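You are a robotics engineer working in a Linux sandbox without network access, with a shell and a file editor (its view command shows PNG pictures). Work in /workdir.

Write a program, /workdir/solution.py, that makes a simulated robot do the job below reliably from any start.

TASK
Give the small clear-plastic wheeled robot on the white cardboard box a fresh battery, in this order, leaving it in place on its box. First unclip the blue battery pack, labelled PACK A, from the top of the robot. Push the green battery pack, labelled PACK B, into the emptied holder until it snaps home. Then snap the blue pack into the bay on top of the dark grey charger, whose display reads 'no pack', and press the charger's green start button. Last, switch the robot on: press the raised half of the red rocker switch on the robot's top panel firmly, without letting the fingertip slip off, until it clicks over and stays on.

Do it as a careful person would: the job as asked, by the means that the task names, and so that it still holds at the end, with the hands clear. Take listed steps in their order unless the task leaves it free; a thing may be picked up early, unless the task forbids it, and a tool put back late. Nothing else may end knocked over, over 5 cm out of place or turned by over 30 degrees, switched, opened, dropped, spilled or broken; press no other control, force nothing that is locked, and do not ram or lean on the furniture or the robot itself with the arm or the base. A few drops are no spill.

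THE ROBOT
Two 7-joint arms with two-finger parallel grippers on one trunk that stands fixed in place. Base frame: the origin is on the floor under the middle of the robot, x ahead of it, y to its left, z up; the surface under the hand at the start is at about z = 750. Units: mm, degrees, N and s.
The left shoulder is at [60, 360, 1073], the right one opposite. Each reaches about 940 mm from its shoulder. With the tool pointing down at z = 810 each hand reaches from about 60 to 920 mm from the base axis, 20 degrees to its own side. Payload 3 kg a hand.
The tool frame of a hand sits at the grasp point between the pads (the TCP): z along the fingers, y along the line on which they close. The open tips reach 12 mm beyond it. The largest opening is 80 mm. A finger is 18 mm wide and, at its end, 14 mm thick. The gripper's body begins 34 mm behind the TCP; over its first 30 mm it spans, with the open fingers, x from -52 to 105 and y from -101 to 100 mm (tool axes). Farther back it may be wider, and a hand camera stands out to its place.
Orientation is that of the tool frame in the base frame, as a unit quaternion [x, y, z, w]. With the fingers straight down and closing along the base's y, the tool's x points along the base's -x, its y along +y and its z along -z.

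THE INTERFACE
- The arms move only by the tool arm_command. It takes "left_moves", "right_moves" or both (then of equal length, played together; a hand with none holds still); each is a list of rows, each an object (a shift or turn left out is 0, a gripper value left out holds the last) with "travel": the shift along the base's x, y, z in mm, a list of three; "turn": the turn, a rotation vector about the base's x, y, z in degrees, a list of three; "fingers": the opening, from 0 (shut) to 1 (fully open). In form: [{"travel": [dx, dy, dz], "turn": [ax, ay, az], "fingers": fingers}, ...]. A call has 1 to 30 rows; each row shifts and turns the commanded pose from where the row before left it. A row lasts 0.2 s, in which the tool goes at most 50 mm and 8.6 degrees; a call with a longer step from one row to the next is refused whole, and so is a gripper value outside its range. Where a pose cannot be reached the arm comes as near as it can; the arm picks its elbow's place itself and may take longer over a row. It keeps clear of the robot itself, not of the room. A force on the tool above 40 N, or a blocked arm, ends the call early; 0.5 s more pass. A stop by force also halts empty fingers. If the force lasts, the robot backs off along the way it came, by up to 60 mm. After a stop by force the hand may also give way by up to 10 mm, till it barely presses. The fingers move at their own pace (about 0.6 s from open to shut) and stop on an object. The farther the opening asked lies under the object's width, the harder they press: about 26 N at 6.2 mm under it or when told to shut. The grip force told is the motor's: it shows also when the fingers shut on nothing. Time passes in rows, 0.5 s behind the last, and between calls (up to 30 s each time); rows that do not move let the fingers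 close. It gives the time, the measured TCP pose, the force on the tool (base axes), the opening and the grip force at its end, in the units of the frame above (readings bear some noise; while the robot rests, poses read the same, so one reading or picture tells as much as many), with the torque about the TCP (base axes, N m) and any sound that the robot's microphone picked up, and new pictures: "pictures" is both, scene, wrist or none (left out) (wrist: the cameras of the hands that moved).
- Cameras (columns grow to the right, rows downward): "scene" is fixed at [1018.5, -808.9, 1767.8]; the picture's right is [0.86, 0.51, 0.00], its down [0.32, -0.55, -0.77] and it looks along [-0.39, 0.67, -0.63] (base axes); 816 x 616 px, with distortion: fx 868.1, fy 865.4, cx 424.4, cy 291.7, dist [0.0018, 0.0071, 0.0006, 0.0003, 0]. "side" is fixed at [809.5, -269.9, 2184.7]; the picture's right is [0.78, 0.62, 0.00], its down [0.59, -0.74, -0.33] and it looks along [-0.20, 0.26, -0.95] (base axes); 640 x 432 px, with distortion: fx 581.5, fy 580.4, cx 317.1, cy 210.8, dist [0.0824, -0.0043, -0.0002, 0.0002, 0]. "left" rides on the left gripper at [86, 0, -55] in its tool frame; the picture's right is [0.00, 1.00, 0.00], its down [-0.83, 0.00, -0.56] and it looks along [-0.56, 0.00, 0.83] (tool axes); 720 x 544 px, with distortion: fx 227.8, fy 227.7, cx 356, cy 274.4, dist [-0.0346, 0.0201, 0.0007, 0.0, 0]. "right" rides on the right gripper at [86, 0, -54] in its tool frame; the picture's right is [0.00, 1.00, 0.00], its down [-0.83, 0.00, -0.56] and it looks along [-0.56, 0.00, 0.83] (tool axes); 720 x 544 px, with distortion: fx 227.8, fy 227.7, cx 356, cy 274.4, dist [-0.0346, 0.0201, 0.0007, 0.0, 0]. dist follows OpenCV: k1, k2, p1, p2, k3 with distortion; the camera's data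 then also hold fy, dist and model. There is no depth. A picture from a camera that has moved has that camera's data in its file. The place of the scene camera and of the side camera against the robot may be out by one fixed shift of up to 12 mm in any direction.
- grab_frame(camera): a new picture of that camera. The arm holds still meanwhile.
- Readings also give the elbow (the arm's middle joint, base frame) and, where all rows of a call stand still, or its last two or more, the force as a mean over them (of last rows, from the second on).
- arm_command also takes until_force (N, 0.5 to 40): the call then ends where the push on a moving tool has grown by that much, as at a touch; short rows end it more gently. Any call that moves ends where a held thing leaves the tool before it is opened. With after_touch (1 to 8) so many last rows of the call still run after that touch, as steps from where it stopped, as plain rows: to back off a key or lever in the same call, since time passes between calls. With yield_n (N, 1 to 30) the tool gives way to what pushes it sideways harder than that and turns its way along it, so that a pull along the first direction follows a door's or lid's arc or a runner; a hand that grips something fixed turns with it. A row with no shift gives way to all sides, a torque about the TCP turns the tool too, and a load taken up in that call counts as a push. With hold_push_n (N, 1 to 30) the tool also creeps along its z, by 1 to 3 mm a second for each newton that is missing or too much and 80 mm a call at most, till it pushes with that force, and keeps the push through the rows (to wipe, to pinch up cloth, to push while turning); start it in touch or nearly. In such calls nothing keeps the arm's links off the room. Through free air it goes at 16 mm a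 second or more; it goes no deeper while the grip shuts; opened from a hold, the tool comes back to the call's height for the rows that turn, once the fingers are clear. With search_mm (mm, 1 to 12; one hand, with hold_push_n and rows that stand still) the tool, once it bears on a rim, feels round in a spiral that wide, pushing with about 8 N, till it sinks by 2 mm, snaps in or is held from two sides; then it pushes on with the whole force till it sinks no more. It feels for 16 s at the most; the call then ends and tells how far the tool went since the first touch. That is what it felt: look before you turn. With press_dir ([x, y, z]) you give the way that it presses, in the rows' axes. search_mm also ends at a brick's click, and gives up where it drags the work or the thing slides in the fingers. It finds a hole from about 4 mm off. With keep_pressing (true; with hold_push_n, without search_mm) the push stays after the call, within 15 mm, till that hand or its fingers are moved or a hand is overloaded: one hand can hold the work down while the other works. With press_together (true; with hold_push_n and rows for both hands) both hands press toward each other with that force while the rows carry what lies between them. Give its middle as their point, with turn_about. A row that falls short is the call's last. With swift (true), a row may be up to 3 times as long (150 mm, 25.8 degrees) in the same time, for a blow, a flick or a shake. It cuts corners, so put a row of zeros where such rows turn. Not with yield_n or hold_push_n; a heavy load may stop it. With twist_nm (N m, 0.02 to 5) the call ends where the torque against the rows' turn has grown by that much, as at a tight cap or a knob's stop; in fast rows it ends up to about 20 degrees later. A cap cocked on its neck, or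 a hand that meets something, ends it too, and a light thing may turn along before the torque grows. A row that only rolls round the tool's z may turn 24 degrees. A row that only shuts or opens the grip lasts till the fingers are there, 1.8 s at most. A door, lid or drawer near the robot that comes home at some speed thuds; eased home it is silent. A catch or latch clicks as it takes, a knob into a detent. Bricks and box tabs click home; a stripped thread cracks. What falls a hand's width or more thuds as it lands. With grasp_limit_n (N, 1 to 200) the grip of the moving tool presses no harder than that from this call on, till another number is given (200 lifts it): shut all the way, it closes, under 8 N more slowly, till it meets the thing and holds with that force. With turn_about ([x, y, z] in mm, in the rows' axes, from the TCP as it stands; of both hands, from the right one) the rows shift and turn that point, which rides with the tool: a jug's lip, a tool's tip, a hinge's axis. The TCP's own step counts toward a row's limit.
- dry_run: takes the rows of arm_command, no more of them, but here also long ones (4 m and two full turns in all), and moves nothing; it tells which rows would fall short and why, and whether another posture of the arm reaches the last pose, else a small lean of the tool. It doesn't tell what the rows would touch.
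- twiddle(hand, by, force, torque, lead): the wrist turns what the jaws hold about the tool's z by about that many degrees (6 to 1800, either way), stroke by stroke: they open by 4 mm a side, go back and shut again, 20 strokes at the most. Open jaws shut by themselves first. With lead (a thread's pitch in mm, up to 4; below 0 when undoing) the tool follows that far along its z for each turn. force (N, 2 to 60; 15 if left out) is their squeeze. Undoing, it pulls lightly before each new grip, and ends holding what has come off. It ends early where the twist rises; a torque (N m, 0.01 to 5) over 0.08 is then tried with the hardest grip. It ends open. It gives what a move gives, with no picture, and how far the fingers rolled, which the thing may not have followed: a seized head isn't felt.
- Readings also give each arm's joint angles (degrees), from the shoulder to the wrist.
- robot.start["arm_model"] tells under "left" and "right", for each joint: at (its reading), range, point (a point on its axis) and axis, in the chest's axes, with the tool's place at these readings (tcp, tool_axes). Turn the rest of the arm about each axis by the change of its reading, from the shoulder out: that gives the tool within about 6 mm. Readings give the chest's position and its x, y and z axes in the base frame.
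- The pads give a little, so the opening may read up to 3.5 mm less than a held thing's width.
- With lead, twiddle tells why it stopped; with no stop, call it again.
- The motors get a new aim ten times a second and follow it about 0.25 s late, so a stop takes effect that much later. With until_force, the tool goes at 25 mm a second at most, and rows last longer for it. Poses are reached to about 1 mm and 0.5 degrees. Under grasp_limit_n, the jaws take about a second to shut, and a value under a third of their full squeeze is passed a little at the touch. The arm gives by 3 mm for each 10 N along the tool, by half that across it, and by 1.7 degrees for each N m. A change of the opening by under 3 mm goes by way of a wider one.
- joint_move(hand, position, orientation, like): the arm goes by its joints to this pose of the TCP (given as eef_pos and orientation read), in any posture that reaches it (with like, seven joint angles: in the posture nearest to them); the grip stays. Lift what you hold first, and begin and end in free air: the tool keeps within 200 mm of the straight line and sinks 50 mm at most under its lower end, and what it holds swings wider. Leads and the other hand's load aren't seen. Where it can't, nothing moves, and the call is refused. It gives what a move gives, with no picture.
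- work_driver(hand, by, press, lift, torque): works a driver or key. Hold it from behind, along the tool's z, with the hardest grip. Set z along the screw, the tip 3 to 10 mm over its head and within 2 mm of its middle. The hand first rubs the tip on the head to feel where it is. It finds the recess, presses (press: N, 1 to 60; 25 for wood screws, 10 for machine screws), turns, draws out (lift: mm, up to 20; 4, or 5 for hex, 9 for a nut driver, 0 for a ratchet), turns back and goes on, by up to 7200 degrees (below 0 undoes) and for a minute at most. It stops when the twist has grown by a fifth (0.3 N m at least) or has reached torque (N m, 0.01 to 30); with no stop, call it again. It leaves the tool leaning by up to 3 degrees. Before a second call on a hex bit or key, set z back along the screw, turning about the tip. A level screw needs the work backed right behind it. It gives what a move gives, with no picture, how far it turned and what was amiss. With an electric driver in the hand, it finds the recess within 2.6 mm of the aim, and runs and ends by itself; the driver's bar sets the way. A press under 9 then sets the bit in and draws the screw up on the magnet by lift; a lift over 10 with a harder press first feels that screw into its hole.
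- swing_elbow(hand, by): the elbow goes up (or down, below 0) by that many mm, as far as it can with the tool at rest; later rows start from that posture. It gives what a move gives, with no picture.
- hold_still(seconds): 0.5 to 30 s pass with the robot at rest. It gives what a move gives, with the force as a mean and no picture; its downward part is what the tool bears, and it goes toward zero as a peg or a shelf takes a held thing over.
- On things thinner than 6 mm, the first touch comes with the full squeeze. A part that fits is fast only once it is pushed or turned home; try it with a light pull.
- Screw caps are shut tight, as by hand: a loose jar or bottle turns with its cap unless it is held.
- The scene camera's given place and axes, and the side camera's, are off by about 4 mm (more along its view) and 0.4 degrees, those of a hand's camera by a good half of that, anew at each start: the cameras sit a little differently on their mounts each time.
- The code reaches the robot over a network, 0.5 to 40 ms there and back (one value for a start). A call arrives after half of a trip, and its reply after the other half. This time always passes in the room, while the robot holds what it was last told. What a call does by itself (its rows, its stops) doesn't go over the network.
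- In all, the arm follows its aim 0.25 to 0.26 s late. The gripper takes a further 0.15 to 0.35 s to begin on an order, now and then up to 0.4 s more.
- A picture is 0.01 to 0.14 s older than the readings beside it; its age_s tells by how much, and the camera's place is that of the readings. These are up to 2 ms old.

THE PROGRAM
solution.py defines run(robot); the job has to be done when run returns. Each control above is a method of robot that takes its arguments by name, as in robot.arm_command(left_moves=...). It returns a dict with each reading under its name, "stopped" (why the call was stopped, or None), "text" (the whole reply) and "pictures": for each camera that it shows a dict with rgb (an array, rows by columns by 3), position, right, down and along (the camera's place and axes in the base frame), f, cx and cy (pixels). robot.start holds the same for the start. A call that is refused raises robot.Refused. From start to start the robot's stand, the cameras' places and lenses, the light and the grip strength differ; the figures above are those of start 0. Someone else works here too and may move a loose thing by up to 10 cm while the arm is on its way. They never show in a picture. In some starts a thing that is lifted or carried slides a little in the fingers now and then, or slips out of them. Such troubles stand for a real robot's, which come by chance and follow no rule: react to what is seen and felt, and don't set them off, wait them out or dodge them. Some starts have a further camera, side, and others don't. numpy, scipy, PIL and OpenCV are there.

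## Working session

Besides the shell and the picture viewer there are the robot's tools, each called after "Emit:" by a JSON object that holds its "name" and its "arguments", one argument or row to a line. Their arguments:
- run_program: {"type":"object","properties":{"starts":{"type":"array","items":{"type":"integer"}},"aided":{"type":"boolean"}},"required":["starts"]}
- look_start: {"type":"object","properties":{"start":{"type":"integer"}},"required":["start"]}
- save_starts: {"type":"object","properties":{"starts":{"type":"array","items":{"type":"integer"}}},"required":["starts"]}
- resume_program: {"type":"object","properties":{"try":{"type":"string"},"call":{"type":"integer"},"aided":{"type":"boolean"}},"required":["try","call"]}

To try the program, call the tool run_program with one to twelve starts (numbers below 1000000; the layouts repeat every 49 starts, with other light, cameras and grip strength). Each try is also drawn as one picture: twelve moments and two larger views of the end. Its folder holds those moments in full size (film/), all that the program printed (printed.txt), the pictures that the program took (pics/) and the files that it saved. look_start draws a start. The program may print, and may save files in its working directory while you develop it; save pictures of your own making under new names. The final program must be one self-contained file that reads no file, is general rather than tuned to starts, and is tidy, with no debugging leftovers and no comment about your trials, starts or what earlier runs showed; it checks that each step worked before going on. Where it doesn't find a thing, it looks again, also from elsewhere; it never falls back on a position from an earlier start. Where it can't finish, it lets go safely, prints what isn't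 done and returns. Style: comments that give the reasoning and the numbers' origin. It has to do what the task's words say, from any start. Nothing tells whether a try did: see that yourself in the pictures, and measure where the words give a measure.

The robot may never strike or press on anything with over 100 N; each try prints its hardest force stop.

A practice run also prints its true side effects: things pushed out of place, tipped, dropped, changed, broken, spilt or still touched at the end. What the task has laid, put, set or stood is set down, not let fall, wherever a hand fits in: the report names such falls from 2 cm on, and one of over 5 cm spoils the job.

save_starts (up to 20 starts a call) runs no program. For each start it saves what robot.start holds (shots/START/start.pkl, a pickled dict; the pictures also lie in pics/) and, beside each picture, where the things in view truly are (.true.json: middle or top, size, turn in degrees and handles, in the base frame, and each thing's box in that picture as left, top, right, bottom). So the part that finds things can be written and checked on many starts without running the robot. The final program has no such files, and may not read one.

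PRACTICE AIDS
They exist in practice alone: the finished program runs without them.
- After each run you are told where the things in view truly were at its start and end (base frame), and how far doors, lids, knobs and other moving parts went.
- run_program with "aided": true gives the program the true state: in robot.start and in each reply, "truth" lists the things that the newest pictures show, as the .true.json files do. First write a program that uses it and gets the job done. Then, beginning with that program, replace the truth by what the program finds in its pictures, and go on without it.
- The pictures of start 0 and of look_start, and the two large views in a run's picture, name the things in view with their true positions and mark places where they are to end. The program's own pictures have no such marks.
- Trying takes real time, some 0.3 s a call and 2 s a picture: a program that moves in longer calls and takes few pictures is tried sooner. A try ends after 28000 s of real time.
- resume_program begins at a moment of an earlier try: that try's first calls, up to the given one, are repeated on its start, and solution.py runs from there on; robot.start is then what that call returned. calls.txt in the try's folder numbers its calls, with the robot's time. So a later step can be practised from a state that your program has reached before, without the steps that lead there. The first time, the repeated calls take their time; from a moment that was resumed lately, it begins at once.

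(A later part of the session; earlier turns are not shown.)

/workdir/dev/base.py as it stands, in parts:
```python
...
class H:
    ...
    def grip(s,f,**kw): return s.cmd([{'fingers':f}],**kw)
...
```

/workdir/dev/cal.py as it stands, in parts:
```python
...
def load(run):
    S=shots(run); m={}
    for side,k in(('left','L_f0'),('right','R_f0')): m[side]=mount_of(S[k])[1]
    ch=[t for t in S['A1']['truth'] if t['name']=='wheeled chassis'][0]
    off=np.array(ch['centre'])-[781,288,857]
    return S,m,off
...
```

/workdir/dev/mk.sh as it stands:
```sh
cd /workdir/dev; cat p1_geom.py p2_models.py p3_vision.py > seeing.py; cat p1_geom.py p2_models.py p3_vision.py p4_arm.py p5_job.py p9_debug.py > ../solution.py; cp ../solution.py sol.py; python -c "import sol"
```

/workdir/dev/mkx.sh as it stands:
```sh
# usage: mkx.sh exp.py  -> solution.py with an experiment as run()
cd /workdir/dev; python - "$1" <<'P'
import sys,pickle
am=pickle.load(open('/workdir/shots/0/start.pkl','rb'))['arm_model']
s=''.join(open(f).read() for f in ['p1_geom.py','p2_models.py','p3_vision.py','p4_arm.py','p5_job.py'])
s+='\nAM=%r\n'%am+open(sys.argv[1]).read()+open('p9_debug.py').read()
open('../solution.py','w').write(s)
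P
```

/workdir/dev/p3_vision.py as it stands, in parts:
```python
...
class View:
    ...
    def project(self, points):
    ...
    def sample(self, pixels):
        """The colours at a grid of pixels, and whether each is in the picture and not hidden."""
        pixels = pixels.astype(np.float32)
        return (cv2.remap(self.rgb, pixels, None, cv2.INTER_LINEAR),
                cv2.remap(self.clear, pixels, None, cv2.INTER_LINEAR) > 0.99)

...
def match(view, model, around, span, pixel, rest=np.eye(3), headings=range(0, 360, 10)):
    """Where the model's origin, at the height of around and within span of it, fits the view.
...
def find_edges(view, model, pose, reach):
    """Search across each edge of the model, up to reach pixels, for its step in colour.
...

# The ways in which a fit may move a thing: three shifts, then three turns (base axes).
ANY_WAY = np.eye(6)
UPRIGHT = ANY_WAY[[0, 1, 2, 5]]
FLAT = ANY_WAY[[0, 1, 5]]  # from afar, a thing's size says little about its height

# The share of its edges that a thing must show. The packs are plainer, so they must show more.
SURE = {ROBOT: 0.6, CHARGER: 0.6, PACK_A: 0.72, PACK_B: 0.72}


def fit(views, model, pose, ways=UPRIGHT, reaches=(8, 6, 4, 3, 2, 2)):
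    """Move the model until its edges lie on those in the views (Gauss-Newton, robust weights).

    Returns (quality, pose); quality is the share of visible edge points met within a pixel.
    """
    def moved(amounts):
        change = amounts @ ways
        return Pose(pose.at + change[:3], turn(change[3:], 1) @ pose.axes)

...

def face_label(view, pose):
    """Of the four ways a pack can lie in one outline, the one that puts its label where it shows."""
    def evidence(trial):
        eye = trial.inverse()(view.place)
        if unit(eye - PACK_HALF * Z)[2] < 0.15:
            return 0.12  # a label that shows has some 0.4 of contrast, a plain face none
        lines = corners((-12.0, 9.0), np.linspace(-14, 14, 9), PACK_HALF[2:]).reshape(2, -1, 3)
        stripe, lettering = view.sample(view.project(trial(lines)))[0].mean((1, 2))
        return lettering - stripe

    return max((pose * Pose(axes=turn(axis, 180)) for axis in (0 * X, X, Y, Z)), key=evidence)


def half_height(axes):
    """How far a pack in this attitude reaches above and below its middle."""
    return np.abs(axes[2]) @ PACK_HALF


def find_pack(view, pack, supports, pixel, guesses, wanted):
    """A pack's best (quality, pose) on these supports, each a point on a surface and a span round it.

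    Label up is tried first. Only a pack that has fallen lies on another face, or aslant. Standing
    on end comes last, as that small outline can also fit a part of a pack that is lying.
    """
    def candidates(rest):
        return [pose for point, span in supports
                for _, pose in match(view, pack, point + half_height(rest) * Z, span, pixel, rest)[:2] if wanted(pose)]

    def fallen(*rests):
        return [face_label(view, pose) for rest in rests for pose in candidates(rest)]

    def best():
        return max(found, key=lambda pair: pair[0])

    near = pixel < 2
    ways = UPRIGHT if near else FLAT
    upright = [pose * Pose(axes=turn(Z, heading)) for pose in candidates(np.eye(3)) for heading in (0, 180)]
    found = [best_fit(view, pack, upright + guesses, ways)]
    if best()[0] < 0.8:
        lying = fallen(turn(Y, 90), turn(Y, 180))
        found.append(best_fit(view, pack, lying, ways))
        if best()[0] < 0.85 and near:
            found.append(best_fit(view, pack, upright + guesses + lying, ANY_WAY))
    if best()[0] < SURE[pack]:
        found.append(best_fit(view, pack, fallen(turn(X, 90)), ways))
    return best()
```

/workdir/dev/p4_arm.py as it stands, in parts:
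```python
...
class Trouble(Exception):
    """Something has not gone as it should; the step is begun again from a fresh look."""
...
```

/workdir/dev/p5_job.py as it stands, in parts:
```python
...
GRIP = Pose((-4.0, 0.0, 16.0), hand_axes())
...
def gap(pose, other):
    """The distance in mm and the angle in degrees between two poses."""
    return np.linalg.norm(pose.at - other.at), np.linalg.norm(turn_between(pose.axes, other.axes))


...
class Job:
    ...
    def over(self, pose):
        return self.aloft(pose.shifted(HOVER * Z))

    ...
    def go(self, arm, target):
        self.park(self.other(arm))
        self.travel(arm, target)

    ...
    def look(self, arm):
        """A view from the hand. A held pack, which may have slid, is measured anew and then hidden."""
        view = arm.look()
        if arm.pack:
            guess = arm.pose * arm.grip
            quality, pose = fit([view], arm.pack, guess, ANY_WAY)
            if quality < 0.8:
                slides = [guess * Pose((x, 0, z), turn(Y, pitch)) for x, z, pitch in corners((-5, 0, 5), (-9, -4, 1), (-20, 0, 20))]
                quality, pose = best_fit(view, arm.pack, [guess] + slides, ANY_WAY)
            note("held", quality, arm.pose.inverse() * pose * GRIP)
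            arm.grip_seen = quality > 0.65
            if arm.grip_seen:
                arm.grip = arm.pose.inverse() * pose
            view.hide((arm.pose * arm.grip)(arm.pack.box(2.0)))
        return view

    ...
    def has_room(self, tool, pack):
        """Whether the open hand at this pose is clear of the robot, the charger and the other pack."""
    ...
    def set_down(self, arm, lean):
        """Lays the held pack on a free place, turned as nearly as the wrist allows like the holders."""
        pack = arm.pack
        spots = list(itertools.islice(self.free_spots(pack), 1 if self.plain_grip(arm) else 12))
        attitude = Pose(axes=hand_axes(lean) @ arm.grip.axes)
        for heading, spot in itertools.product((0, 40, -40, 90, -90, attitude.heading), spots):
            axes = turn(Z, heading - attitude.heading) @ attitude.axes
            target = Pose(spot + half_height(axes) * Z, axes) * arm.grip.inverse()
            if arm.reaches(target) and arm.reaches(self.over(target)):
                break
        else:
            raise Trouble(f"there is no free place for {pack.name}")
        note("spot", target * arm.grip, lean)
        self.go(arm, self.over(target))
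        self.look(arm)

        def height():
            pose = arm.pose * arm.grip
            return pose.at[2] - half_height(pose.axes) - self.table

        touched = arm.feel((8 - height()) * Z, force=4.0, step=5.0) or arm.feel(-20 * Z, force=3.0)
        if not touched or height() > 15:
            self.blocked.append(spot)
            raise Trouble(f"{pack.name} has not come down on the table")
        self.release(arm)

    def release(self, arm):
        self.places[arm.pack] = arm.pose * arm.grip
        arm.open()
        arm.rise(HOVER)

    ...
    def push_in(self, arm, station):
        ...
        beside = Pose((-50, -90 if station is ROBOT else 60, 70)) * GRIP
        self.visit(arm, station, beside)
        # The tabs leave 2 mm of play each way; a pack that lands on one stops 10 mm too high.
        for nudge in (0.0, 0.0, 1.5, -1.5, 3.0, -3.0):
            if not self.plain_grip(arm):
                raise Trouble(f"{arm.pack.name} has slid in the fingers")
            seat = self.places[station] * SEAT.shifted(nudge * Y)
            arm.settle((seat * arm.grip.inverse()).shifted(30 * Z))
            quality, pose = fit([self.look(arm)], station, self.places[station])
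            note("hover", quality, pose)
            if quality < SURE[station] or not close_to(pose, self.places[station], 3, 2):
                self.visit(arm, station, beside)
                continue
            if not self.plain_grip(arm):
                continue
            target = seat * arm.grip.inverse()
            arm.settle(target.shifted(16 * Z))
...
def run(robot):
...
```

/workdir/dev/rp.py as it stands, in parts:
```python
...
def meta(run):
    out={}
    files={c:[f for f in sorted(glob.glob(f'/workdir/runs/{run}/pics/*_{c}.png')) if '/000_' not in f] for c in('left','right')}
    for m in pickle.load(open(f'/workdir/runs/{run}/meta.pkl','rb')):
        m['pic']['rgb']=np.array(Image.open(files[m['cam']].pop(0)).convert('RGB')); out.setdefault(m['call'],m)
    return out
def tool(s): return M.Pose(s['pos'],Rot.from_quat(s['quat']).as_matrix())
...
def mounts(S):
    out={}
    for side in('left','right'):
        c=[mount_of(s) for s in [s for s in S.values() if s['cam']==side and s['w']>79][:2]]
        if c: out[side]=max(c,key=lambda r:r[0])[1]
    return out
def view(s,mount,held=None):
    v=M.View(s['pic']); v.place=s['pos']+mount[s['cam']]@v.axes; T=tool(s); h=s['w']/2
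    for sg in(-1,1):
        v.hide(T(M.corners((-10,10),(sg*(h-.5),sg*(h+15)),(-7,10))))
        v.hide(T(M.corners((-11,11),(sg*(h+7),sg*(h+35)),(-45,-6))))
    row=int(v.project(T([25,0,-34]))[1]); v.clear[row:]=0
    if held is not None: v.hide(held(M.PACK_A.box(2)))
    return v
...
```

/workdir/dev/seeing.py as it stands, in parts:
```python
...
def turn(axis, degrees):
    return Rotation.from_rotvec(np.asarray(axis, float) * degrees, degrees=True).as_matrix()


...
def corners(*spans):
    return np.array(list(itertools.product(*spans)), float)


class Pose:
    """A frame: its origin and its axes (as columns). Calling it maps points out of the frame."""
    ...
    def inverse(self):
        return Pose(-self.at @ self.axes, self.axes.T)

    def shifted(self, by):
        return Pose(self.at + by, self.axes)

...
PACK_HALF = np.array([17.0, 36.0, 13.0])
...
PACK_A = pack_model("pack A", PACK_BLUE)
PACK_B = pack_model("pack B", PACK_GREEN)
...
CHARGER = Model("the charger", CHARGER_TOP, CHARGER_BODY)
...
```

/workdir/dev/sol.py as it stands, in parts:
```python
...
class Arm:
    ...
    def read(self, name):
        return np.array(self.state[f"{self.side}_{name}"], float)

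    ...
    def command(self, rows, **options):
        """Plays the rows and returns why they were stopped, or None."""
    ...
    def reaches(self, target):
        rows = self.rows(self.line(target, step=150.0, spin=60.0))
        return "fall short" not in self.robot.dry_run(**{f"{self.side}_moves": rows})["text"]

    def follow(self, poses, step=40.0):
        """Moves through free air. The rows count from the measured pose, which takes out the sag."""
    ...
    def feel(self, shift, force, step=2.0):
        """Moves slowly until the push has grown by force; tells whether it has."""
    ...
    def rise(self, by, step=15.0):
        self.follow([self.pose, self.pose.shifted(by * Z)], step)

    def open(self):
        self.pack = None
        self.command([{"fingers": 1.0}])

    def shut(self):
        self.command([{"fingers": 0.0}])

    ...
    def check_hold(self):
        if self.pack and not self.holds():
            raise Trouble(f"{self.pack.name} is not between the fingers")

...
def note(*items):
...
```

```bash
cd /workdir/dev; python - <<'E'
s=open('p3_vision.py').read()
s=s.replace('''# The ways in which a fit may''','''def plainness(view, pose):
    """The share of a pack's image that shows no print where a plain face should be.

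    A pack is nearly square in section, so its outline alone does not tell which face is up.
    """
    eye = pose.inverse()(view.place)
    areas = np.maximum(np.abs(eye) / PACK_HALF - 1, 1e-6)  # of the three faces in view, in proportion
    marked = np.zeros(3)
    for axis in range(2 if eye[2] > 0 else 3):
        spans = [np.linspace(4 - half, half - 4, 9) for half in PACK_HALF]
        spans[axis] = [np.sign(eye[axis]) * PACK_HALF[axis]]
        rgb, seen = view.sample(view.project(pose(corners(*spans)))[None])
        if seen.any():
            brightness = rgb[seen].mean(-1)
            marked[axis] = np.mean(np.abs(brightness - np.median(brightness)) > 0.1)
    return 1 - marked @ areas / areas.sum()


# The ways in which a fit may''')
open('p3_vision.py','w').write(s)
E
sh mk.sh; cat > lg.py <<'E'
from rp import *
import re
def cases(run):
    S=meta(run); mt=mounts(S); c=None; held=None; out=[]
    for l in open(f'/workdir/runs/{run}/log.txt'):
        m=re.match(r"  #(\d+) .*'pic'",l)
        if m: c=int(m[1]); continue
        n=[float(x) for x in re.findall(r'-?\d+\.\d+',l)]
        if l.startswith(('approach pack','survey pack')):
            held=M.PACK_A if 'pack A' in l else M.PACK_B
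            if len(n)==7: out.append((l.split()[0],c,held,M.Pose(n[1:4],M.turn(np.array(n[4:7]),1)),n[0]))
        elif l.startswith('held'):
            out.append(('held',c,held,tool(S[c])*M.Pose(n[1:4],M.turn(np.array(n[4:7]),1))*M.GRIP.inverse(),n[0]))
    return [(k,c,view(S[c],mt),p,pose,q) for k,c,p,pose,q in out]
E
cat > t15.py <<'E'
from lg import *
import collections
from multiprocessing import Pool
cv2.setNumThreads(1)
def work(run):
    R=[]
    for k,c,v,p,pose,q in cases(run):
        if run.endswith('115') and c<210: 
            print(run,c,k,q,round(M.plainness(v,pose),2)); continue
        t=M.plainness(v,pose); f=[]
        for a in (90,180,270):
            qq,pp=M.fit([v],p,pose*M.Pose(axes=M.turn(M.Y,a)),M.ANY_WAY)
            if M.gap(pp,pose)[1]>30: f.append((qq*M.plainness(v,pp),qq))
        R.append((k+('H' if k=='approach' and pose.at[2]>900 else ''),t,q*t,max(f)[0] if f else 0,max(x[1] for x in f) if f else 0))
    return R
with Pool(2) as P: R=sum(P.map(work,[f'019_start{i}' for i in range(113,125)]),[])
np.set_printoptions(precision=2)
for k in sorted({r[0] for r in R}):
    a=np.array([r[1:] for r in R if r[0]==k]); print(k,len(a),'plain',np.percentile(a[:,0],[0,10,50]),'true',np.percentile(a[:,1],[0,10,50]),'false',np.percentile(a[:,2],[50,90,100]),'falseraw',np.percentile(a[:,3],[50,90,100]), 'margin',np.min(a[:,1]-a[:,2]).round(2))
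E
time python t15.py
```

```text
019_start115 3 survey 0.94 0.97
019_start115 7 approach 0.83 0.64
019_start115 29 held 0.86 0.45
019_start115 61 held 0.84 0.61
019_start115 152 held 0.75 0.73
019_start115 205 held 0.89 0.5
approach 26 plain [1. 1. 1.] true [0.85 0.96 0.98] false [0.57 0.66 0.71] falseraw [0.83 0.99 1.  ] margin 0.22
approachH 11 plain [0.98 0.98 0.99] true [0.77 0.79 0.81] false [0.5  0.59 0.61] falseraw [0.79 0.96 0.97] margin 0.2
held 94 plain [0.97 0.98 0.98] true [0.77 0.85 0.93] false [0.42 0.54 0.6 ] falseraw [0.63 0.76 0.82] margin 0.25
survey 11 plain [0.94 0.94 0.96] true [0.77 0.78 0.8 ] false [0.45 0.53 0.53] falseraw [0.84 0.92 0.95] margin 0.27
real	0m10.600s
user	0m17.934s
sys	0m1.207s
```

```bash
cd /workdir/dev; python - <<'E'
s=open('p3_vision.py').read()
a=s.index('def fit(views'); b=s.index('def face_label')
s=s[:a]+'''def fit(view, model, pose, ways=UPRIGHT, reaches=(8, 6, 4, 3, 2, 2)):
    """Move the model until its edges lie on those in the view (Gauss-Newton, robust weights).

    Returns (quality, pose); quality is the share of visible edge points met within a pixel.
    """
    def moved(amounts):
        change = amounts @ ways
        return Pose(pose.at + change[:3], turn(change[3:], 1) @ pose.axes)

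    def misses(amounts):
        return np.sum((view.project(moved(amounts)(points)) - found) * normal, 1)

    still = np.zeros(len(ways))
    for reach in reaches:
        points, found, normal, step = find_edges(view, model, pose, reach)
        distinct = step > 0.12
        if distinct.sum() < 20:
            return 0.0, pose
        miss = misses(still)
        slopes = np.stack([(misses(0.01 * way) - miss) / 0.01 for way in np.eye(len(ways))], 1)
        amounts = still
        for _ in range(8):
            weights = distinct / (1 + ((miss + slopes @ amounts) / (0.3 * reach)) ** 2) ** 2
            normal_matrix = slopes.T @ (weights[:, None] * slopes) + 0.02 * np.eye(len(ways))
            amounts = -np.linalg.solve(normal_matrix, slopes.T @ (weights * miss))
        miss = misses(amounts)
        pose = moved(amounts)
    quality = np.mean(distinct & (np.abs(miss) < 1))
    return quality * (plainness(view, pose) if model in (PACK_A, PACK_B) else 1.0), pose


def best_fit(view, model, poses, ways=UPRIGHT):
    return max((fit(view, model, pose, ways) for pose in poses), key=lambda pair: pair[0], default=(0.0, None))


'''+s[b:]
s=s.replace('''    near = pixel < 2
    ways = UPRIGHT if near else FLAT
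''','')
s=s.replace("upright + guesses, ways)","upright + guesses, FLAT)").replace("lying, ways)","lying, FLAT)").replace("90)), ways)","90)), FLAT)")
s=s.replace("if best()[0] < 0.8:","if best()[0] < 0.76:").replace("< 0.85 and near:","< 0.85 and pixel < 2:")
s=s.replace("  # from afar, a thing's size says little about its height","  # for a known height: a small or far thing's size in a picture tells it poorly")
s=s.replace("PACK_A: 0.72, PACK_B: 0.72","PACK_A: 0.7, PACK_B: 0.7")
open('p3_vision.py','w').write(s)
import re
for f in ['p4_arm.py','p5_job.py','rp.py','t15.py']:
    s=open(f).read()
    s=s.replace("fit([view],","fit(view,").replace("fit([self.look(arm)],","fit(self.look(arm),").replace("M.fit([v],","M.fit(v,")
    if f=='p5_job.py':
        s=s.replace('''    def release(self, arm):
        self.places[arm.pack] = arm.pose * arm.grip
''','''    def release(self, arm, place):
        self.places[arm.pack] = place
''').replace('''            raise Trouble(f"{pack.name} has not come down on the table")
        self.release(arm)''','''            raise Trouble(f"{pack.name} has not come down on the table")
        self.release(arm, place)''').replace("                self.release(arm)\n","                self.release(arm, seat)\n")
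        s=s.replace('''            target = Pose(spot + half_height(axes) * Z, axes) * arm.grip.inverse()
''','''            place = Pose(spot + half_height(axes) * Z, axes)
            target = place * arm.grip.inverse()
''')
    open(f,'w').write(s)
E
grep -n "fit(\[" p*.py; sh mk.sh; sed -n '/def set_down/,/def plain_grip/p' p5_job.py
```

```text
    def set_down(self, arm, lean):
        """Lays the held pack on a free place, turned as nearly as the wrist allows like the holders."""
        pack = arm.pack
        spots = list(itertools.islice(self.free_spots(pack), 1 if self.plain_grip(arm) else 12))
        attitude = Pose(axes=hand_axes(lean) @ arm.grip.axes)
        for heading, spot in itertools.product((0, 40, -40, 90, -90, attitude.heading), spots):
            axes = turn(Z, heading - attitude.heading) @ attitude.axes
            place = Pose(spot + half_height(axes) * Z, axes)
            target = place * arm.grip.inverse()
            if arm.reaches(target) and arm.reaches(self.over(target)):
                break
        else:
            raise Trouble(f"there is no free place for {pack.name}")
        note("spot", target * arm.grip, lean)
        self.go(arm, self.over(target))
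        self.look(arm)

        def height():
            pose = arm.pose * arm.grip
            return pose.at[2] - half_height(pose.axes) - self.table

        touched = arm.feel((8 - height()) * Z, force=4.0, step=5.0) or arm.feel(-20 * Z, force=3.0)
        if not touched or height() > 15:
            self.blocked.append(spot)
            raise Trouble(f"{pack.name} has not come down on the table")
        self.release(arm, place)

    def release(self, arm, place):
        self.places[arm.pack] = place
        arm.open()
        arm.rise(HOVER)

    @staticmethod
    def plain_grip(arm):
```

```bash
cd /workdir/dev; cat > x2.py <<'E'
_job_run = run
KINDS = %KINDS%


def run(robot):
    rng = np.random.default_rng(int(abs(sum(robot.start["left_eef_pos"]) * 1000 + sum(robot.start["right_eef_pos"]) * 10)) + %SEED%)
    kind = KINDS[rng.integers(len(KINDS))]
    print("FAULT", kind)
    st = dict(carry=0, done=False)
    travel0, take0, find0, lower0 = Job.travel, Job.take, Job.find_things, Job.lower

    def take(self, arm, pack):
        st["carry"] += 1; st["in_take"] = True
        try:
            return take0(self, arm, pack)
        finally:
            st["in_take"] = False

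    def travel(self, arm, target):
        if kind.startswith("drop") and arm.pack and not st["done"] and st["carry"] == int(kind[4]):
            st["done"] = True
            line = [arm.pose, *map(self.aloft, arm.line(target, step=35.0, spin=8.0))]
            k = rng.integers(1, len(line))
            rows = arm.rows(line[:k + 1], 40, 8)
            for i in range(max(0, len(rows) - 2), len(rows)):
                rows[i] = dict(rows[i], fingers=1.0)
            arm.command(rows); arm.shut()
            note("dropped at", arm.pose)
            arm.check_hold()
        travel0(self, arm, target)

    def lower(self, arm, target, force):
        if kind.startswith("slide") and not st["done"] and st["carry"] == int(kind[5]):
            st["done"] = True
            off = Pose((rng.uniform(-7, 7), 0, rng.uniform(0, 6)), turn(Y, rng.uniform(-10, 25)))
            moved = target * GRIP.inverse() * off * GRIP
            note("slide", off)
            arm.follow([arm.pose, moved.shifted(50 * Z)])
            ok = lower0(self, arm, moved, force)
            st["lie"] = target.inverse() * moved
            return ok
        return lower0(self, arm, target, force)

    look0 = Job.look

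    def look(self, arm):
        if "lie" in st and arm.pack:
            arm.grip = st.pop("lie") * arm.grip
        view = look0(self, arm)
        for t in self.state.get("truth") or []:
            if "battery" in str(t.get("name")):
                note("   true", t.get("name"), t.get("middle"), t.get("turn"))
        return view

    def find_things(self):
        find0(self)
        if kind.startswith("move") and not st["done"]:
            st["done"] = True
            old = self.places[PACK_B]
            arm, _ = take0(self, self.left, PACK_B)
            while True:
                a = rng.uniform(0, 360)
                at = old.at + turn(Z, a) @ X * rng.uniform(50, 100)
                place = Pose(at, turn(Z, old.heading + rng.uniform(-1, 1) * int(kind[4:])))
                tgt = place * arm.grip.inverse()
                if self.has_room(tgt, PACK_B) and self.places[CHARGER].inverse()(at)[1] > 85 and arm.reaches(tgt):
                    break
            self.go(arm, self.over(tgt)); arm.feel(-70 * Z, 4.0, 4.0); arm.open(); arm.rise(60)
            note("moved to", place)
            self.places[PACK_B] = old

    Job.take, Job.travel, Job.find_things, Job.lower, Job.look = take, travel, find_things, lower, look
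    _job_run(robot)
E
cat > mkf.sh <<'E'
# usage: mkf.sh "['drop1','drop2']" seed
cd /workdir/dev; sed "s/%KINDS%/$1/; s/%SEED%/${2:-0}/" x2.py > /tmp/x2.py; sh mk.sh; sh mkx.sh /tmp/x2.py
E
sh mkf.sh "['drop1','drop2','drop3']"; python -c "
import json;d=json.load(open('/workdir/shots/0/pics/000_scene.true.json')); print(str(d)[:500])"
```

```text
{'time_s': 0.0, 'things': [{'name': 'wheeled chassis', 'centre': [781.0, 288.0, 857.0], 'size': [185.0, 174.0, 141.0], 'yaw': -90.0, 'tilt': 0, 'foot_top_z': [787.0, 928.0], 'box': [587, 252, 707, 382]}, {'name': 'pack charger', 'centre': [562.0, -200.0, 774.0], 'size': [120.0, 105.0, 48.0], 'yaw': -90.0, 'tilt': 0, 'foot_top_z': [750.0, 798.0], 'box': [314, 453, 424, 556]}, {'name': 'charger start button', 'centre': [533.0, -239.0, 785.0], 'handles': [[533.0, -239.0, 791.0]], 'moves': 'slides',
```

Emit:
{"name": "run_program", "arguments": {
  "starts": [0,1,2,3,4,5],
  "aided": true
}}

```text
start 0: the program ran to its end; ended at 239 s after 153 calls; force stops 0; side effects: none; picture: runs/020_start0/film.png
truly, at the start (base frame, mm): wheeled chassis middle [781.0, 288.0, 857.0], turned -90.0 degrees; pack charger middle [562.0, -200.0, 774.0], turned -90.0 degrees; charger start button middle [533.0, -239.0, 785.0], slid to -0.0 (shut 0.0, open 2.0); chassis power switch middle [758.0, 316.0, 924.0], turned to -12.0 degrees (shut -12.0, open 12.0); roller button middle [754.0, 296.0, 922.0], slid to -0.0 (shut 0.0, open 2.0); kick button middle [754.0, 276.0, 922.0], slid to -0.0 (shut 0.0, open 2.0); speed dial middle [757.0, 250.0, 928.0], turned to 0.0 degrees (shut 0.0, open 270.0); zero button middle [786.0, 312.0, 922.0], slid to -0.0 (shut 0.0, open 2.0); battery pack middle [824.0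, 282.0, 930.0], turned -90.0 degrees; wooden gear middle [708.0, 331.0, 837.0], turned to 0.0 degrees (shut 0.0, open 360.0); dribbler roller middle [710.0, 279.0, 828.0], turned to -0.0 degrees (shut 0.0, open 360.0); spoked wheel middle [730.0, 361.0, 806.0], turned to 0.0 degrees (shut 0.0, open 360.0); orange ball middle [525.0, 280.0, 785.0], turned -90.0 degrees; kicker plate middle [724.0, 280.0, 802.0], slid to -0.0 (shut 0.0, open 12.0); spare battery pack middle [525.0, -65.0, 763.0], turned -66.0 degrees
truly, at the end (base frame, mm): wheeled chassis middle [782.0, 287.0, 857.0], turned -90.0 degrees; pack charger middle [562.0, -200.0, 774.0], turned -90.0 degrees; charger start button middle [532.0, -239.0, 785.0], slid to -0.0 (shut 0.0, open 2.0); chassis power switch middle [758.0, 315.0, 924.0], turned to 12.0 degrees (shut -12.0, open 12.0); blue spare wheel middle [510.0, 415.0, 758.0], turned -90.0 degrees; orange ball middle [525.0, 280.0, 785.0], turned -90.0 degrees; board on its block middle [510.0, -390.0, 757.0], turned -90.0 degrees; soldering iron middle [601.0, -530.0, 791.0], turned 0.0 degrees; pack charger plug middle [690.0, -360.0, 835.0], turned -90.0 degrees; white spare wheel middle [535.0, 490.0, 758.0], turned -90.0 degrees; roller button middle [755.0, 295.0, 922.0], slid to -0.0 (shut 0.0, open 2.0); kick button middle [755.0, 275.0, 922.0], slid to -0.0 (shut 0.0, open 2.0); parts dish middle [525.0, 280.0, 767.0], turned -90.0 degrees; motor lead middle [491.0, -293.0, 751.0], turned -65.0 degrees; speed dial middle [758.0, 249.0, 928.0], turned to 0.0 degrees (shut 0.0, open 270.0); zero button middle [787.0, 311.0, 922.0], slid to -0.0 (shut 0.0, open 2.0)
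truly, parts that move: charger start button slides from 0 (shut) to 2 (open) mm: -0 at the start, -0 to 2 on the way, -0 at the end; chassis power switch turns from -12 (shut) to 12 (open) degrees: -12 at the start, -12 to 12 on the way, 12 at the end; roller button slides from 0 (shut) to 2 (open) mm: -0 at the start, -0 to -0 on the way, -0 at the end; kick button slides from 0 (shut) to 2 (open) mm: -0 at the start, -0 to -0 on the way, -0 at the end; speed dial turns from 0 (shut) to 270 (open) degrees: 0 at the start, 0 to 0 on the way, 0 at the end; zero button slides from 0 (shut) to 2 (open) mm: -0 at the start, -0 to -0 on the way, -0 at the end; wooden gear turns from 0 (shut) to 360 (open) degrees: 0 at the start, 0 to 0 on the way, -0 at the end; dribbler roller turns from 0 (shut) to 360 (open) degrees: -0 at the start, -0 to -0 on the way, 0 at the end
FAULT drop2
Trouble: pack B is not between the fingers.
Trouble: the charger's display does not show charging.
Done: pack B is in the robot, pack A is charging and the robot is on.

start 1: the program ran to its end; ended at 214 s after 143 calls; force stops 0; side effects: none; picture: runs/020_start1/film.png
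truly, at the start (base frame, mm): wheeled chassis middle [881.0, 238.0, 857.0], turned -90.0 degrees; pack charger middle [662.0, -250.0, 774.0], turned -90.0 degrees; charger start button middle [633.0, -289.0, 785.0], slid to -0.0 (shut 0.0, open 2.0); chassis power switch middle [858.0, 266.0, 924.0], turned to -12.0 degrees (shut -12.0, open 12.0); roller button middle [854.0, 246.0, 922.0], slid to -0.0 (shut 0.0, open 2.0); kick button middle [854.0, 226.0, 922.0], slid to -0.0 (shut 0.0, open 2.0); speed dial middle [857.0, 200.0, 928.0], turned to 0.0 degrees (shut 0.0, open 270.0); zero button middle [886.0, 262.0, 922.0], slid to -0.0 (shut 0.0, open 2.0); wooden gear middle [808.0, 281.0, 837.0], turned to 0.0 degrees (shut 0.0, open 360.0); orange ball middle [625.0, 230.0, 785.0], turned -90.0 degrees; battery pack middle [924.0, 232.0, 930.0], turned -90.0 degrees; dribbler roller middle [810.0, 229.0, 828.0], turned to -0.0 degrees (shut 0.0, open 360.0); parts dish middle [625.0, 230.0, 767.0], turned -90.0 degrees
truly, at the end (base frame, mm): wheeled chassis middle [882.0, 238.0, 857.0], turned -90.0 degrees; pack charger middle [662.0, -250.0, 774.0], turned -90.0 degrees; charger start button middle [633.0, -289.0, 785.0], slid to -0.0 (shut 0.0, open 2.0); chassis power switch middle [859.0, 266.0, 924.0], turned to 12.0 degrees (shut -12.0, open 12.0); blue spare wheel middle [610.0, 365.0, 758.0], turned -90.0 degrees; board on its block middle [610.0, -440.0, 757.0], turned -90.0 degrees; motor lead middle [591.0, -343.0, 751.0], turned -65.0 degrees; white spare wheel middle [635.0, 440.0, 758.0], turned -90.0 degrees; orange ball middle [625.0, 230.0, 785.0], turned -90.0 degrees; battery pack middle [687.0, -250.0, 800.0], turned -90.0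 degrees; soldering iron middle [701.0, -580.0, 791.0], turned 0.0 degrees; pack charger plug middle [790.0, -410.0, 835.0], turned -90.0 degrees; parts dish middle [625.0, 230.0, 767.0], turned -90.0 degrees
truly, parts that move: charger start button slides from 0 (shut) to 2 (open) mm: -0 at the start, -0 to 2 on the way, -0 at the end; chassis power switch turns from -12 (shut) to 12 (open) degrees: -12 at the start, -12 to 12 on the way, 12 at the end; roller button slides from 0 (shut) to 2 (open) mm: -0 at the start, -0 to -0 on the way, -0 at the end; kick button slides from 0 (shut) to 2 (open) mm: -0 at the start, -0 to -0 on the way, -0 at the end; speed dial turns from 0 (shut) to 270 (open) degrees: 0 at the start, 0 to 0 on the way, 0 at the end; zero button slides from 0 (shut) to 2 (open) mm: -0 at the start, -0 to -0 on the way, -0 at the end; wooden gear turns from 0 (shut) to 360 (open) degrees: 0 at the start, 0 to 0 on the way, 0 at the end; dribbler roller turns from 0 (shut) to 360 (open) degrees: -0 at the start, -0 to -0 on the way, -0 at the end
FAULT drop3
Trouble: pack A is not between the fingers.
Done: pack B is in the robot, pack A is charging and the robot is on.

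start 2: the program ran to its end; ended at 202 s after 132 calls; force stops 0; side effects: none; picture: runs/020_start2/film.png
truly, at the start (base frame, mm): wheeled chassis middle [881.0, 288.0, 857.0], turned -90.0 degrees; pack charger middle [662.0, -200.0, 774.0], turned -90.0 degrees; charger start button middle [633.0, -239.0, 785.0], slid to -0.0 (shut 0.0, open 2.0); chassis power switch middle [858.0, 316.0, 924.0], turned to -12.0 degrees (shut -12.0, open 12.0); orange ball middle [625.0, 280.0, 785.0], turned -90.0 degrees; parts dish middle [625.0, 280.0, 767.0], turned -90.0 degrees
truly, at the end (base frame, mm): wheeled chassis middle [882.0, 287.0, 857.0], turned -90.0 degrees; pack charger middle [662.0, -200.0, 774.0], turned -90.0 degrees; charger start button middle [633.0, -239.0, 785.0], slid to -0.0 (shut 0.0, open 2.0); chassis power switch middle [858.0, 316.0, 924.0], turned to 12.0 degrees (shut -12.0, open 12.0); blue spare wheel middle [610.0, 415.0, 758.0], turned -90.0 degrees; board on its block middle [610.0, -390.0, 757.0], turned -90.0 degrees; orange ball middle [625.0, 280.0, 785.0], turned -90.0 degrees; motor lead middle [591.0, -293.0, 751.0], turned -65.0 degrees; white spare wheel middle [635.0, 490.0, 758.0], turned -90.0 degrees; soldering iron middle [701.0, -530.0, 791.0], turned 0.0 degrees; parts dish middle [625.0, 280.0, 767.0], turned -90.0 degrees; pack charger plug middle [790.0, -360.0, 835.0], turned -90.0 degrees; soldering switch middle [630.0, -698.0, 829.0], turned to -12.0 degrees (shut -12.0, open 12.0)
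truly, parts that move: charger start button slides from 0 (shut) to 2 (open) mm: -0 at the start, -0 to 2 on the way, -0 at the end; chassis power switch turns from -12 (shut) to 12 (open) degrees: -12 at the start, -12 to 12 on the way, 12 at the end; soldering switch turns from -12 (shut) to 12 (open) degrees: -12 at the start, -12 to -12 on the way, -12 at the end; speed dial turns from 0 (shut) to 270 (open) degrees: 0 at the start, 0 to 0 on the way, 0 at the end; kick button slides from 0 (shut) to 2 (open) mm: -0 at the start, -0 to -0 on the way, -0 at the end; roller button slides from 0 (shut) to 2 (open) mm: -0 at the start, -0 to -0 on the way, -0 at the end; zero button slides from 0 (shut) to 2 (open) mm: -0 at the start, -0 to -0 on the way, -0 at the end; dribbler roller turns from 0 (shut) to 360 (open) degrees: -0 at the start, -0 to -0 on the way, 0 at the end
FAULT drop3
Trouble: pack A is not between the fingers.
Done: pack B is in the robot, pack A is charging and the robot is on.

start 3: the program ran to its end; ended at 287 s after 205 calls; force stops 0; side effects: none; picture: runs/020_start3/film.png
truly, at the start (base frame, mm): wheeled chassis middle [831.0, 338.0, 857.0], turned -90.0 degrees; pack charger middle [613.0, -150.0, 774.0], turned -90.0 degrees; charger start button middle [583.0, -189.0, 785.0], slid to -0.0 (shut 0.0, open 2.0); chassis power switch middle [808.0, 366.0, 924.0], turned to -12.0 degrees (shut -12.0, open 12.0); speed dial middle [807.0, 300.0, 928.0], turned to 0.0 degrees (shut 0.0, open 270.0); kick button middle [804.0, 326.0, 922.0], slid to -0.0 (shut 0.0, open 2.0); roller button middle [804.0, 346.0, 922.0], slid to -0.0 (shut 0.0, open 2.0); zero button middle [836.0, 362.0, 922.0],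 slid to -0.0 (shut 0.0, open 2.0); battery pack middle [874.0, 332.0, 930.0], turned -90.0 degrees; spare battery pack middle [575.0, -15.0, 763.0], turned -66.0 degrees; orange ball middle [575.0, 330.0, 785.0], turned -90.0 degrees; wooden gear middle [758.0, 381.0, 837.0], turned to 0.0 degrees (shut 0.0, open 360.0); dribbler roller middle [760.0, 330.0, 828.0], turned to -0.0 degrees (shut 0.0, open 360.0); pack charger plug middle [740.0, -310.0, 835.0], turned -90.0 degrees; wood offcut middle [681.0, -53.0, 751.0], turned -90.0 degrees
truly, at the end (base frame, mm): wheeled chassis middle [836.0, 338.0, 857.0], turned -90.0 degrees; pack charger middle [612.0, -150.0, 774.0], turned -90.0 degrees; charger start button middle [583.0, -189.0, 785.0], slid to -0.0 (shut 0.0, open 2.0); chassis power switch middle [813.0, 366.0, 924.0], turned to 12.0 degrees (shut -12.0, open 12.0); orange ball middle [575.0, 330.0, 785.0], turned -90.0 degrees; soldering iron middle [652.0, -480.0, 791.0], turned 0.0 degrees; blue spare wheel middle [560.0, 465.0, 758.0], turned -90.0 degrees; board on its block middle [560.0, -340.0, 757.0], turned -90.0 degrees; parts dish middle [575.0, 330.0, 767.0], turned -90.0 degrees; soldering switch middle [580.0, -648.0, 829.0], turned to -12.0 degrees (shut -12.0, open 12.0); white spare wheel middle [585.0, 540.0, 758.0], turned -90.0 degrees; wheel brush middle [570.0, 225.0, 767.0], turned -10.0 degrees; roller button middle [809.0, 346.0, 922.0], slid to -0.0 (shut 0.0, open 2.0); pack charger plug middle [740.0, -310.0, 835.0], turned -90.0 degrees; motor lead middle [541.0, -243.0, 751.0], turned -65.0 degrees; kick button middle [809.0, 326.0, 922.0], slid to -0.0 (shut 0.0, open 2.0)
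truly, parts that move: charger start button slides from 0 (shut) to 2 (open) mm: -0 at the start, -0 to 2 on the way, -0 at the end; chassis power switch turns from -12 (shut) to 12 (open) degrees: -12 at the start, -12 to 12 on the way, 12 at the end; speed dial turns from 0 (shut) to 270 (open) degrees: 0 at the start, 0 to 0 on the way, 0 at the end; kick button slides from 0 (shut) to 2 (open) mm: -0 at the start, -0 to -0 on the way, -0 at the end; roller button slides from 0 (shut) to 2 (open) mm: -0 at the start, -0 to -0 on the way, -0 at the end; zero button slides from 0 (shut) to 2 (open) mm: -0 at the start, -0 to -0 on the way, -0 at the end; wooden gear turns from 0 (shut) to 360 (open) degrees: 0 at the start, 0 to 0 on the way, -0 at the end; dribbler roller turns from 0 (shut) to 360 (open) degrees: -0 at the start, -0 to -0 on the way, 0 at the end
FAULT drop3
Trouble: pack B has not snapped home in the robot.
Trouble: pack B is not between the fingers.
Done: pack B is in the robot, pack A is charging and the robot is on.

start 4: the program ran to its end; ended at 119 s after 79 calls; force stops 0; side effects: pack b tipped; picture: runs/020_start4/film.png
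truly, at the start (base frame, mm): wheeled chassis middle [831.0, 288.0, 857.0], turned -90.0 degrees; pack charger middle [613.0, -200.0, 774.0], turned -90.0 degrees; charger start button middle [583.0, -239.0, 785.0], slid to -0.0 (shut 0.0, open 2.0); chassis power switch middle [808.0, 316.0, 924.0], turned to -12.0 degrees (shut -12.0, open 12.0); speed dial middle [807.0, 250.0, 928.0], turned to 0.0 degrees (shut 0.0, open 270.0); orange ball middle [575.0, 280.0, 785.0], turned -90.0 degrees; roller button middle [804.0, 296.0, 922.0], slid to -0.0 (shut 0.0, open 2.0)
truly, at the end (base frame, mm): wheeled chassis middle [831.0, 289.0, 857.0], turned -90.0 degrees; pack charger middle [613.0, -200.0, 774.0], turned -90.0 degrees; charger start button middle [583.0, -239.0, 785.0], slid to -0.0 (shut 0.0, open 2.0); chassis power switch middle [808.0, 317.0, 924.0], turned to -12.0 degrees (shut -12.0, open 12.0); blue spare wheel middle [560.0, 415.0, 758.0], turned -90.0 degrees; orange ball middle [575.0, 280.0, 785.0], turned -90.0 degrees; board on its block middle [560.0, -390.0, 757.0], turned -90.0 degrees; soldering iron middle [652.0, -530.0, 791.0], turned 0.0 degrees; white spare wheel middle [585.0, 490.0, 758.0], turned -90.0 degrees; motor lead middle [541.0, -293.0, 751.0], turned -65.0 degrees; parts dish middle [575.0, 280.0, 767.0], turned -90.0 degrees; pack charger plug middle [740.0, -360.0, 835.0], turned -90.0 degrees; roller button middle [804.0, 297.0, 922.0], slid to -0.0 (shut 0.0, open 2.0); wooden gear middle [757.0, 332.0, 837.0], turned to 0.0 degrees (shut 0.0, open 360.0); soldering switch middle [580.0, -698.0, 829.0], turned to -12.0 degrees (shut -12.0, open 12.0); pack charger cord middle [678.0, -405.0, 756.0]
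truly, parts that move: charger start button slides from 0 (shut) to 2 (open) mm: -0 at the start, -0 to -0 on the way, -0 at the end; chassis power switch turns from -12 (shut) to 12 (open) degrees: -12 at the start, -12 to -12 on the way, -12 at the end; speed dial turns from 0 (shut) to 270 (open) degrees: 0 at the start, 0 to 0 on the way, 0 at the end; roller button slides from 0 (shut) to 2 (open) mm: -0 at the start, -0 to -0 on the way, -0 at the end; soldering switch turns from -12 (shut) to 12 (open) degrees: -12 at the start, -12 to -12 on the way, -12 at the end; zero button slides from 0 (shut) to 2 (open) mm: -0 at the start, -0 to -0 on the way, -0 at the end; dribbler roller turns from 0 (shut) to 360 (open) degrees: -0 at the start, -0 to -0 on the way, -0 at the end; wooden gear turns from 0 (shut) to 360 (open) degrees: 0 at the start, 0 to 0 on the way, 0 at the end
FAULT drop2
Trouble: pack B is not between the fingers.
Trouble: neither hand can get at pack B.
Trouble: neither hand can get at pack B.
Trouble: neither hand can get at pack B.
Trouble: neither hand can get at pack B.
Trouble: neither hand can get at pack B.
Not done: snapping pack B into the robot; snapping pack A into the charger; starting the charger; switching the robot on; taking the hands clear.

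start 5: the program ran to its end; ended at 250 s after 239 calls; force stops 0; side effects: none; picture: runs/020_start5/film.png
truly, at the start (base frame, mm): wheeled chassis middle [781.0, 288.0, 857.0], turned -90.0 degrees; pack charger middle [562.0, -200.0, 774.0], turned -90.0 degrees; charger start button middle [533.0, -239.0, 785.0], slid to -0.0 (shut 0.0, open 2.0); chassis power switch middle [758.0, 316.0, 924.0], turned to -12.0 degrees (shut -12.0, open 12.0); roller button middle [754.0, 296.0, 922.0], slid to -0.0 (shut 0.0, open 2.0); speed dial middle [757.0, 250.0, 928.0], turned to 0.0 degrees (shut 0.0, open 270.0); kick button middle [754.0, 276.0, 922.0], slid to -0.0 (shut 0.0, open 2.0)
truly, at the end (base frame, mm): wheeled chassis middle [781.0, 288.0, 857.0], turned -90.0 degrees; pack charger middle [562.0, -199.0, 774.0], turned -90.0 degrees; charger start button middle [532.0, -238.0, 785.0], slid to -0.0 (shut 0.0, open 2.0); chassis power switch middle [758.0, 317.0, 924.0], turned to 12.0 degrees (shut -12.0, open 12.0); blue spare wheel middle [510.0, 415.0, 758.0], turned -90.0 degrees; orange ball middle [525.0, 280.0, 785.0], turned -90.0 degrees; board on its block middle [510.0, -390.0, 757.0], turned -90.0 degrees; soldering iron middle [601.0, -530.0, 791.0], turned 0.0 degrees; pack charger plug middle [690.0, -360.0, 835.0], turned -90.0 degrees; white spare wheel middle [535.0, 490.0, 758.0], turned -90.0 degrees; roller button middle [754.0, 297.0, 922.0], slid to -0.0 (shut 0.0, open 2.0); kick button middle [754.0, 277.0, 922.0], slid to -0.0 (shut 0.0, open 2.0); motor lead middle [491.0, -293.0, 751.0], turned -65.0 degrees; parts dish middle [525.0, 280.0, 767.0], turned -90.0 degrees; wooden gear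 middle [708.0, 332.0, 837.0], turned to 0.0 degrees (shut 0.0, open 360.0); speed dial middle [757.0, 251.0, 928.0], turned to 0.0 degrees (shut 0.0, open 270.0)
truly, parts that move: charger start button slides from 0 (shut) to 2 (open) mm: -0 at the start, -0 to 2 on the way, -0 at the end; chassis power switch turns from -12 (shut) to 12 (open) degrees: -12 at the start, -12 to 12 on the way, 12 at the end; roller button slides from 0 (shut) to 2 (open) mm: -0 at the start, -0 to -0 on the way, -0 at the end; speed dial turns from 0 (shut) to 270 (open) degrees: 0 at the start, 0 to 0 on the way, 0 at the end; kick button slides from 0 (shut) to 2 (open) mm: -0 at the start, -0 to -0 on the way, -0 at the end; soldering switch turns from -12 (shut) to 12 (open) degrees: -12 at the start, -12 to -12 on the way, -12 at the end; heat dial turns from 0 (shut) to 270 (open) degrees: 135 at the start, 135 to 135 on the way, 135 at the end; zero button slides from 0 (shut) to 2 (open) mm: -0 at the start, -0 to -0 on the way, -0 at the end
FAULT drop2
Trouble: pack B is not between the fingers.
Done: pack B is in the robot, pack A is charging and the robot is on.
```

```bash
cd /workdir/runs; f(){ grep -v "true\|\['pic'\]" $1/log.txt | cut -c1-110; }; for i in 0 5 4; do echo "=== $i"; f 020_start$i | sed -n '/dropped/,/^in1/p' | head -24; done; echo === 3; f 020_start3 | sed -n '/approach pack B/,/approach pack A/p'; grep -B1 -A3 -m1 "^lettering" 020_start0/log.txt
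```

```text
=== 0
dropped at [562.0, -24.6, 865.5] r[-168.4, -29.9, -38.8]
Trouble: pack B is not between the fingers.
approach pack B 0.78 [547.5, -38.7, 763.1] r[0.0, 0.0, 21.2]
approach pack B 0.99 [548.2, -38.4, 763.1] r[0.0, 0.0, 21.0]
take left [0.0, -0.0, 0.0] r[0.0, -0.0, -0.0] 72.00 26.00
held 0.95 [-0.5, -0.1, -1.2] r[0.1, -0.4, 0.2]
held 0.89 [-0.4, -0.2, -1.1] r[-0.0, -0.7, 0.2]
approach the robot 0.95 [824.5, 281.4, 917.7] r[0.0, 0.0, -0.2]
held 0.90 [-0.8, -0.1, -0.7] r[0.1, 0.1, 0.2]
hover 0.89 [823.4, 282.6, 918.2] r[0.0, 0.0, 0.2]
in1 [] [-0.3, -0.1, 3.3] r[0.3, 0.0, -0.0]
=== 5
dropped at [686.6, 106.7, 1004.0] r[-173.4, -12.7, -40.1]
Trouble: pack B is not between the fingers.
approach pack B 0.88 [683.5, 101.8, 762.9] r[0.0, 0.0, 8.3]
approach pack B 0.92 [683.1, 101.4, 762.9] r[0.0, 0.0, 8.2]
take left [0.0, 8.3, -4.3] r[12.6, -12.6, 89.4] 34.00 42.00
held 0.90 [2.1, -3.9, -4.4] r[-48.8, -12.0, 75.4]
spot [316.0, 66.4, 764.0] r[1.5, 0.7, 0.0] 42.00
held 0.96 [2.8, -3.9, -4.9] r[-49.8, -13.0, 74.9]
approach pack B 0.95 [318.7, 66.6, 762.9] r[0.0, 0.0, 0.2]
take left [0.0, 0.0, -0.0] r[0.0, 0.0, -0.0] 72.00 26.00
held 0.94 [-0.6, 0.1, 0.5] r[0.4, 0.1, 0.1]
held 0.91 [-0.7, 0.1, 0.6] r[0.3, 0.2, 0.2]
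approach the robot 0.95 [823.8, 282.7, 918.1] r[0.0, 0.0, 0.0]
held 0.85 [-1.1, 0.0, 0.9] r[0.4, 1.7, 0.5]
hover 0.89 [822.8, 283.2, 916.5] r[0.0, 0.0, 0.6]
in1 [] [1.2, 0.1, 2.7] r[-0.1, -0.1, 0.4]
=== 4
dropped at [821.4, 192.6, 1002.8] r[175.3, 0.5, 40.5]
Trouble: pack B is not between the fingers.
approach pack B 0.58 [910.4, 145.5, 786.2] r[89.2, 13.7, 13.7]
survey pack B 0.76 [907.6, 151.2, 786.2] r[89.9, 5.1, 5.1]
approach pack B 0.97 [907.8, 151.1, 786.2] r[89.2, 13.9, 13.9]
Trouble: neither hand can get at pack B.
approach pack B 0.97 [908.0, 150.8, 786.2] r[89.3, 12.9, 12.9]
Trouble: neither hand can get at pack B.
approach pack B 0.97 [907.9, 151.1, 786.2] r[89.2, 13.8, 13.8]
Trouble: neither hand can get at pack B.
approach pack B 0.99 [907.6, 151.0, 786.2] r[89.2, 13.8, 13.8]
Trouble: neither hand can get at pack B.
approach pack B 0.99 [907.7, 151.0, 786.2] r[89.2, 13.7, 13.7]
Trouble: neither hand can get at pack B.
Not done: snapping pack B into the robot; snapping pack A into the charger; starting the charger; switching th
=== 3
approach pack B 0.99 [574.3, -15.2, 763.0] r[0.0, 0.0, 23.7]
take left [-0.0, 0.0, 0.0] r[0.0, -0.0, 0.0] 72.00 26.00
held 0.95 [1.5, -0.1, -0.4] r[-0.0, -0.5, 0.6]
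held 0.84 [1.8, -0.2, -0.3] r[-0.3, -1.1, 0.5]
approach the robot 0.93 [874.4, 331.0, 917.2] r[0.0, 0.0, -0.6]
held 0.89 [0.8, -0.2, 0.2] r[-0.4, 0.6, 0.2]
hover 0.81 [873.4, 331.9, 917.0] r[0.0, 0.0, -0.4]
in1 [] [0.5, 2.4, -0.3] r[-0.3, -0.0, -0.0]
in2 [] [1.5, 1.9, -0.9] r[-0.2, -0.8, -0.0]
seated [] [0.9, 2.1, -1.5] r[0.0, 0.0, -0.2] 0.86
Trouble: pack B has not snapped home in the robot.
approach pack B 0.90 [876.7, 332.7, 930.2] r[0.0, 0.0, -0.8]
take left [0.0, 0.0, 0.0] r[0.0, 0.0, -0.0] 72.00 26.00
held 0.95 [-0.7, 0.1, 0.1] r[0.0, 0.3, -0.0]
dropped at [848.5, 287.6, 1004.8] r[175.4, -1.3, 39.9]
Trouble: pack B is not between the fingers.
approach pack B 0.80 [837.7, 312.4, 931.5] r[-0.4, 8.7, 13.2]
approach pack B 0.76 [838.7, 312.6, 930.2] r[0.0, 0.0, 12.8]
take left [0.0, 0.0, -0.0] r[-0.0, -0.0, -0.0] 72.00 26.00
held 0.89 [1.7, 0.1, -2.1] r[-0.1, -0.4, 0.0]
held 0.89 [1.7, 0.1, -2.2] r[0.0, -0.6, -0.1]
approach the robot 0.95 [878.9, 331.5, 917.3] r[0.0, 0.0, -0.3]
held 0.94 [1.0, 0.1, -1.7] r[0.0, 0.5, -0.1]
hover 0.84 [878.3, 332.4, 917.0] r[0.0, 0.0, -0.3]
in1 [] [-0.3, -1.7, 9.4] r[-0.5, -0.5, -0.2]
held 0.91 [1.2, 0.1, -1.7] r[0.0, 0.1, -0.0]
hover 0.85 [878.4, 332.6, 917.2] r[0.0, 0.0, -0.2]
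in1 [] [0.5, -0.6, 9.4] r[-0.6, -0.1, -0.2]
held 0.91 [1.2, 0.1, -1.7] r[-0.1, 0.2, -0.0]
hover 0.86 [878.5, 331.2, 917.1] r[0.0, 0.0, -0.4]
in1 [] [-0.1, -0.3, 3.4] r[-0.1, -0.2, -0.0]
  #145 t191.6 ['heard: snap']
in2 ['snap'] [0.1, -0.3, -1.2] r[0.0, -0.8, -0.0]
seated ['snap'] [0.1, 0.8, -0.7] r[0.0, 0.0, 0.0] 0.79
approach pack A 0.98 [789.9, 36.6, 764.0] r[-0.1, 0.2, -0.1]
approach the charger 0.89 [585.1, -200.3, 786.9] r[0.0, 0.0, 0.0]
lettering 16.25
  #121 t180.6 ['heard: click, click']
  #125 t185.9 ['pic']
   true battery pack None None
```

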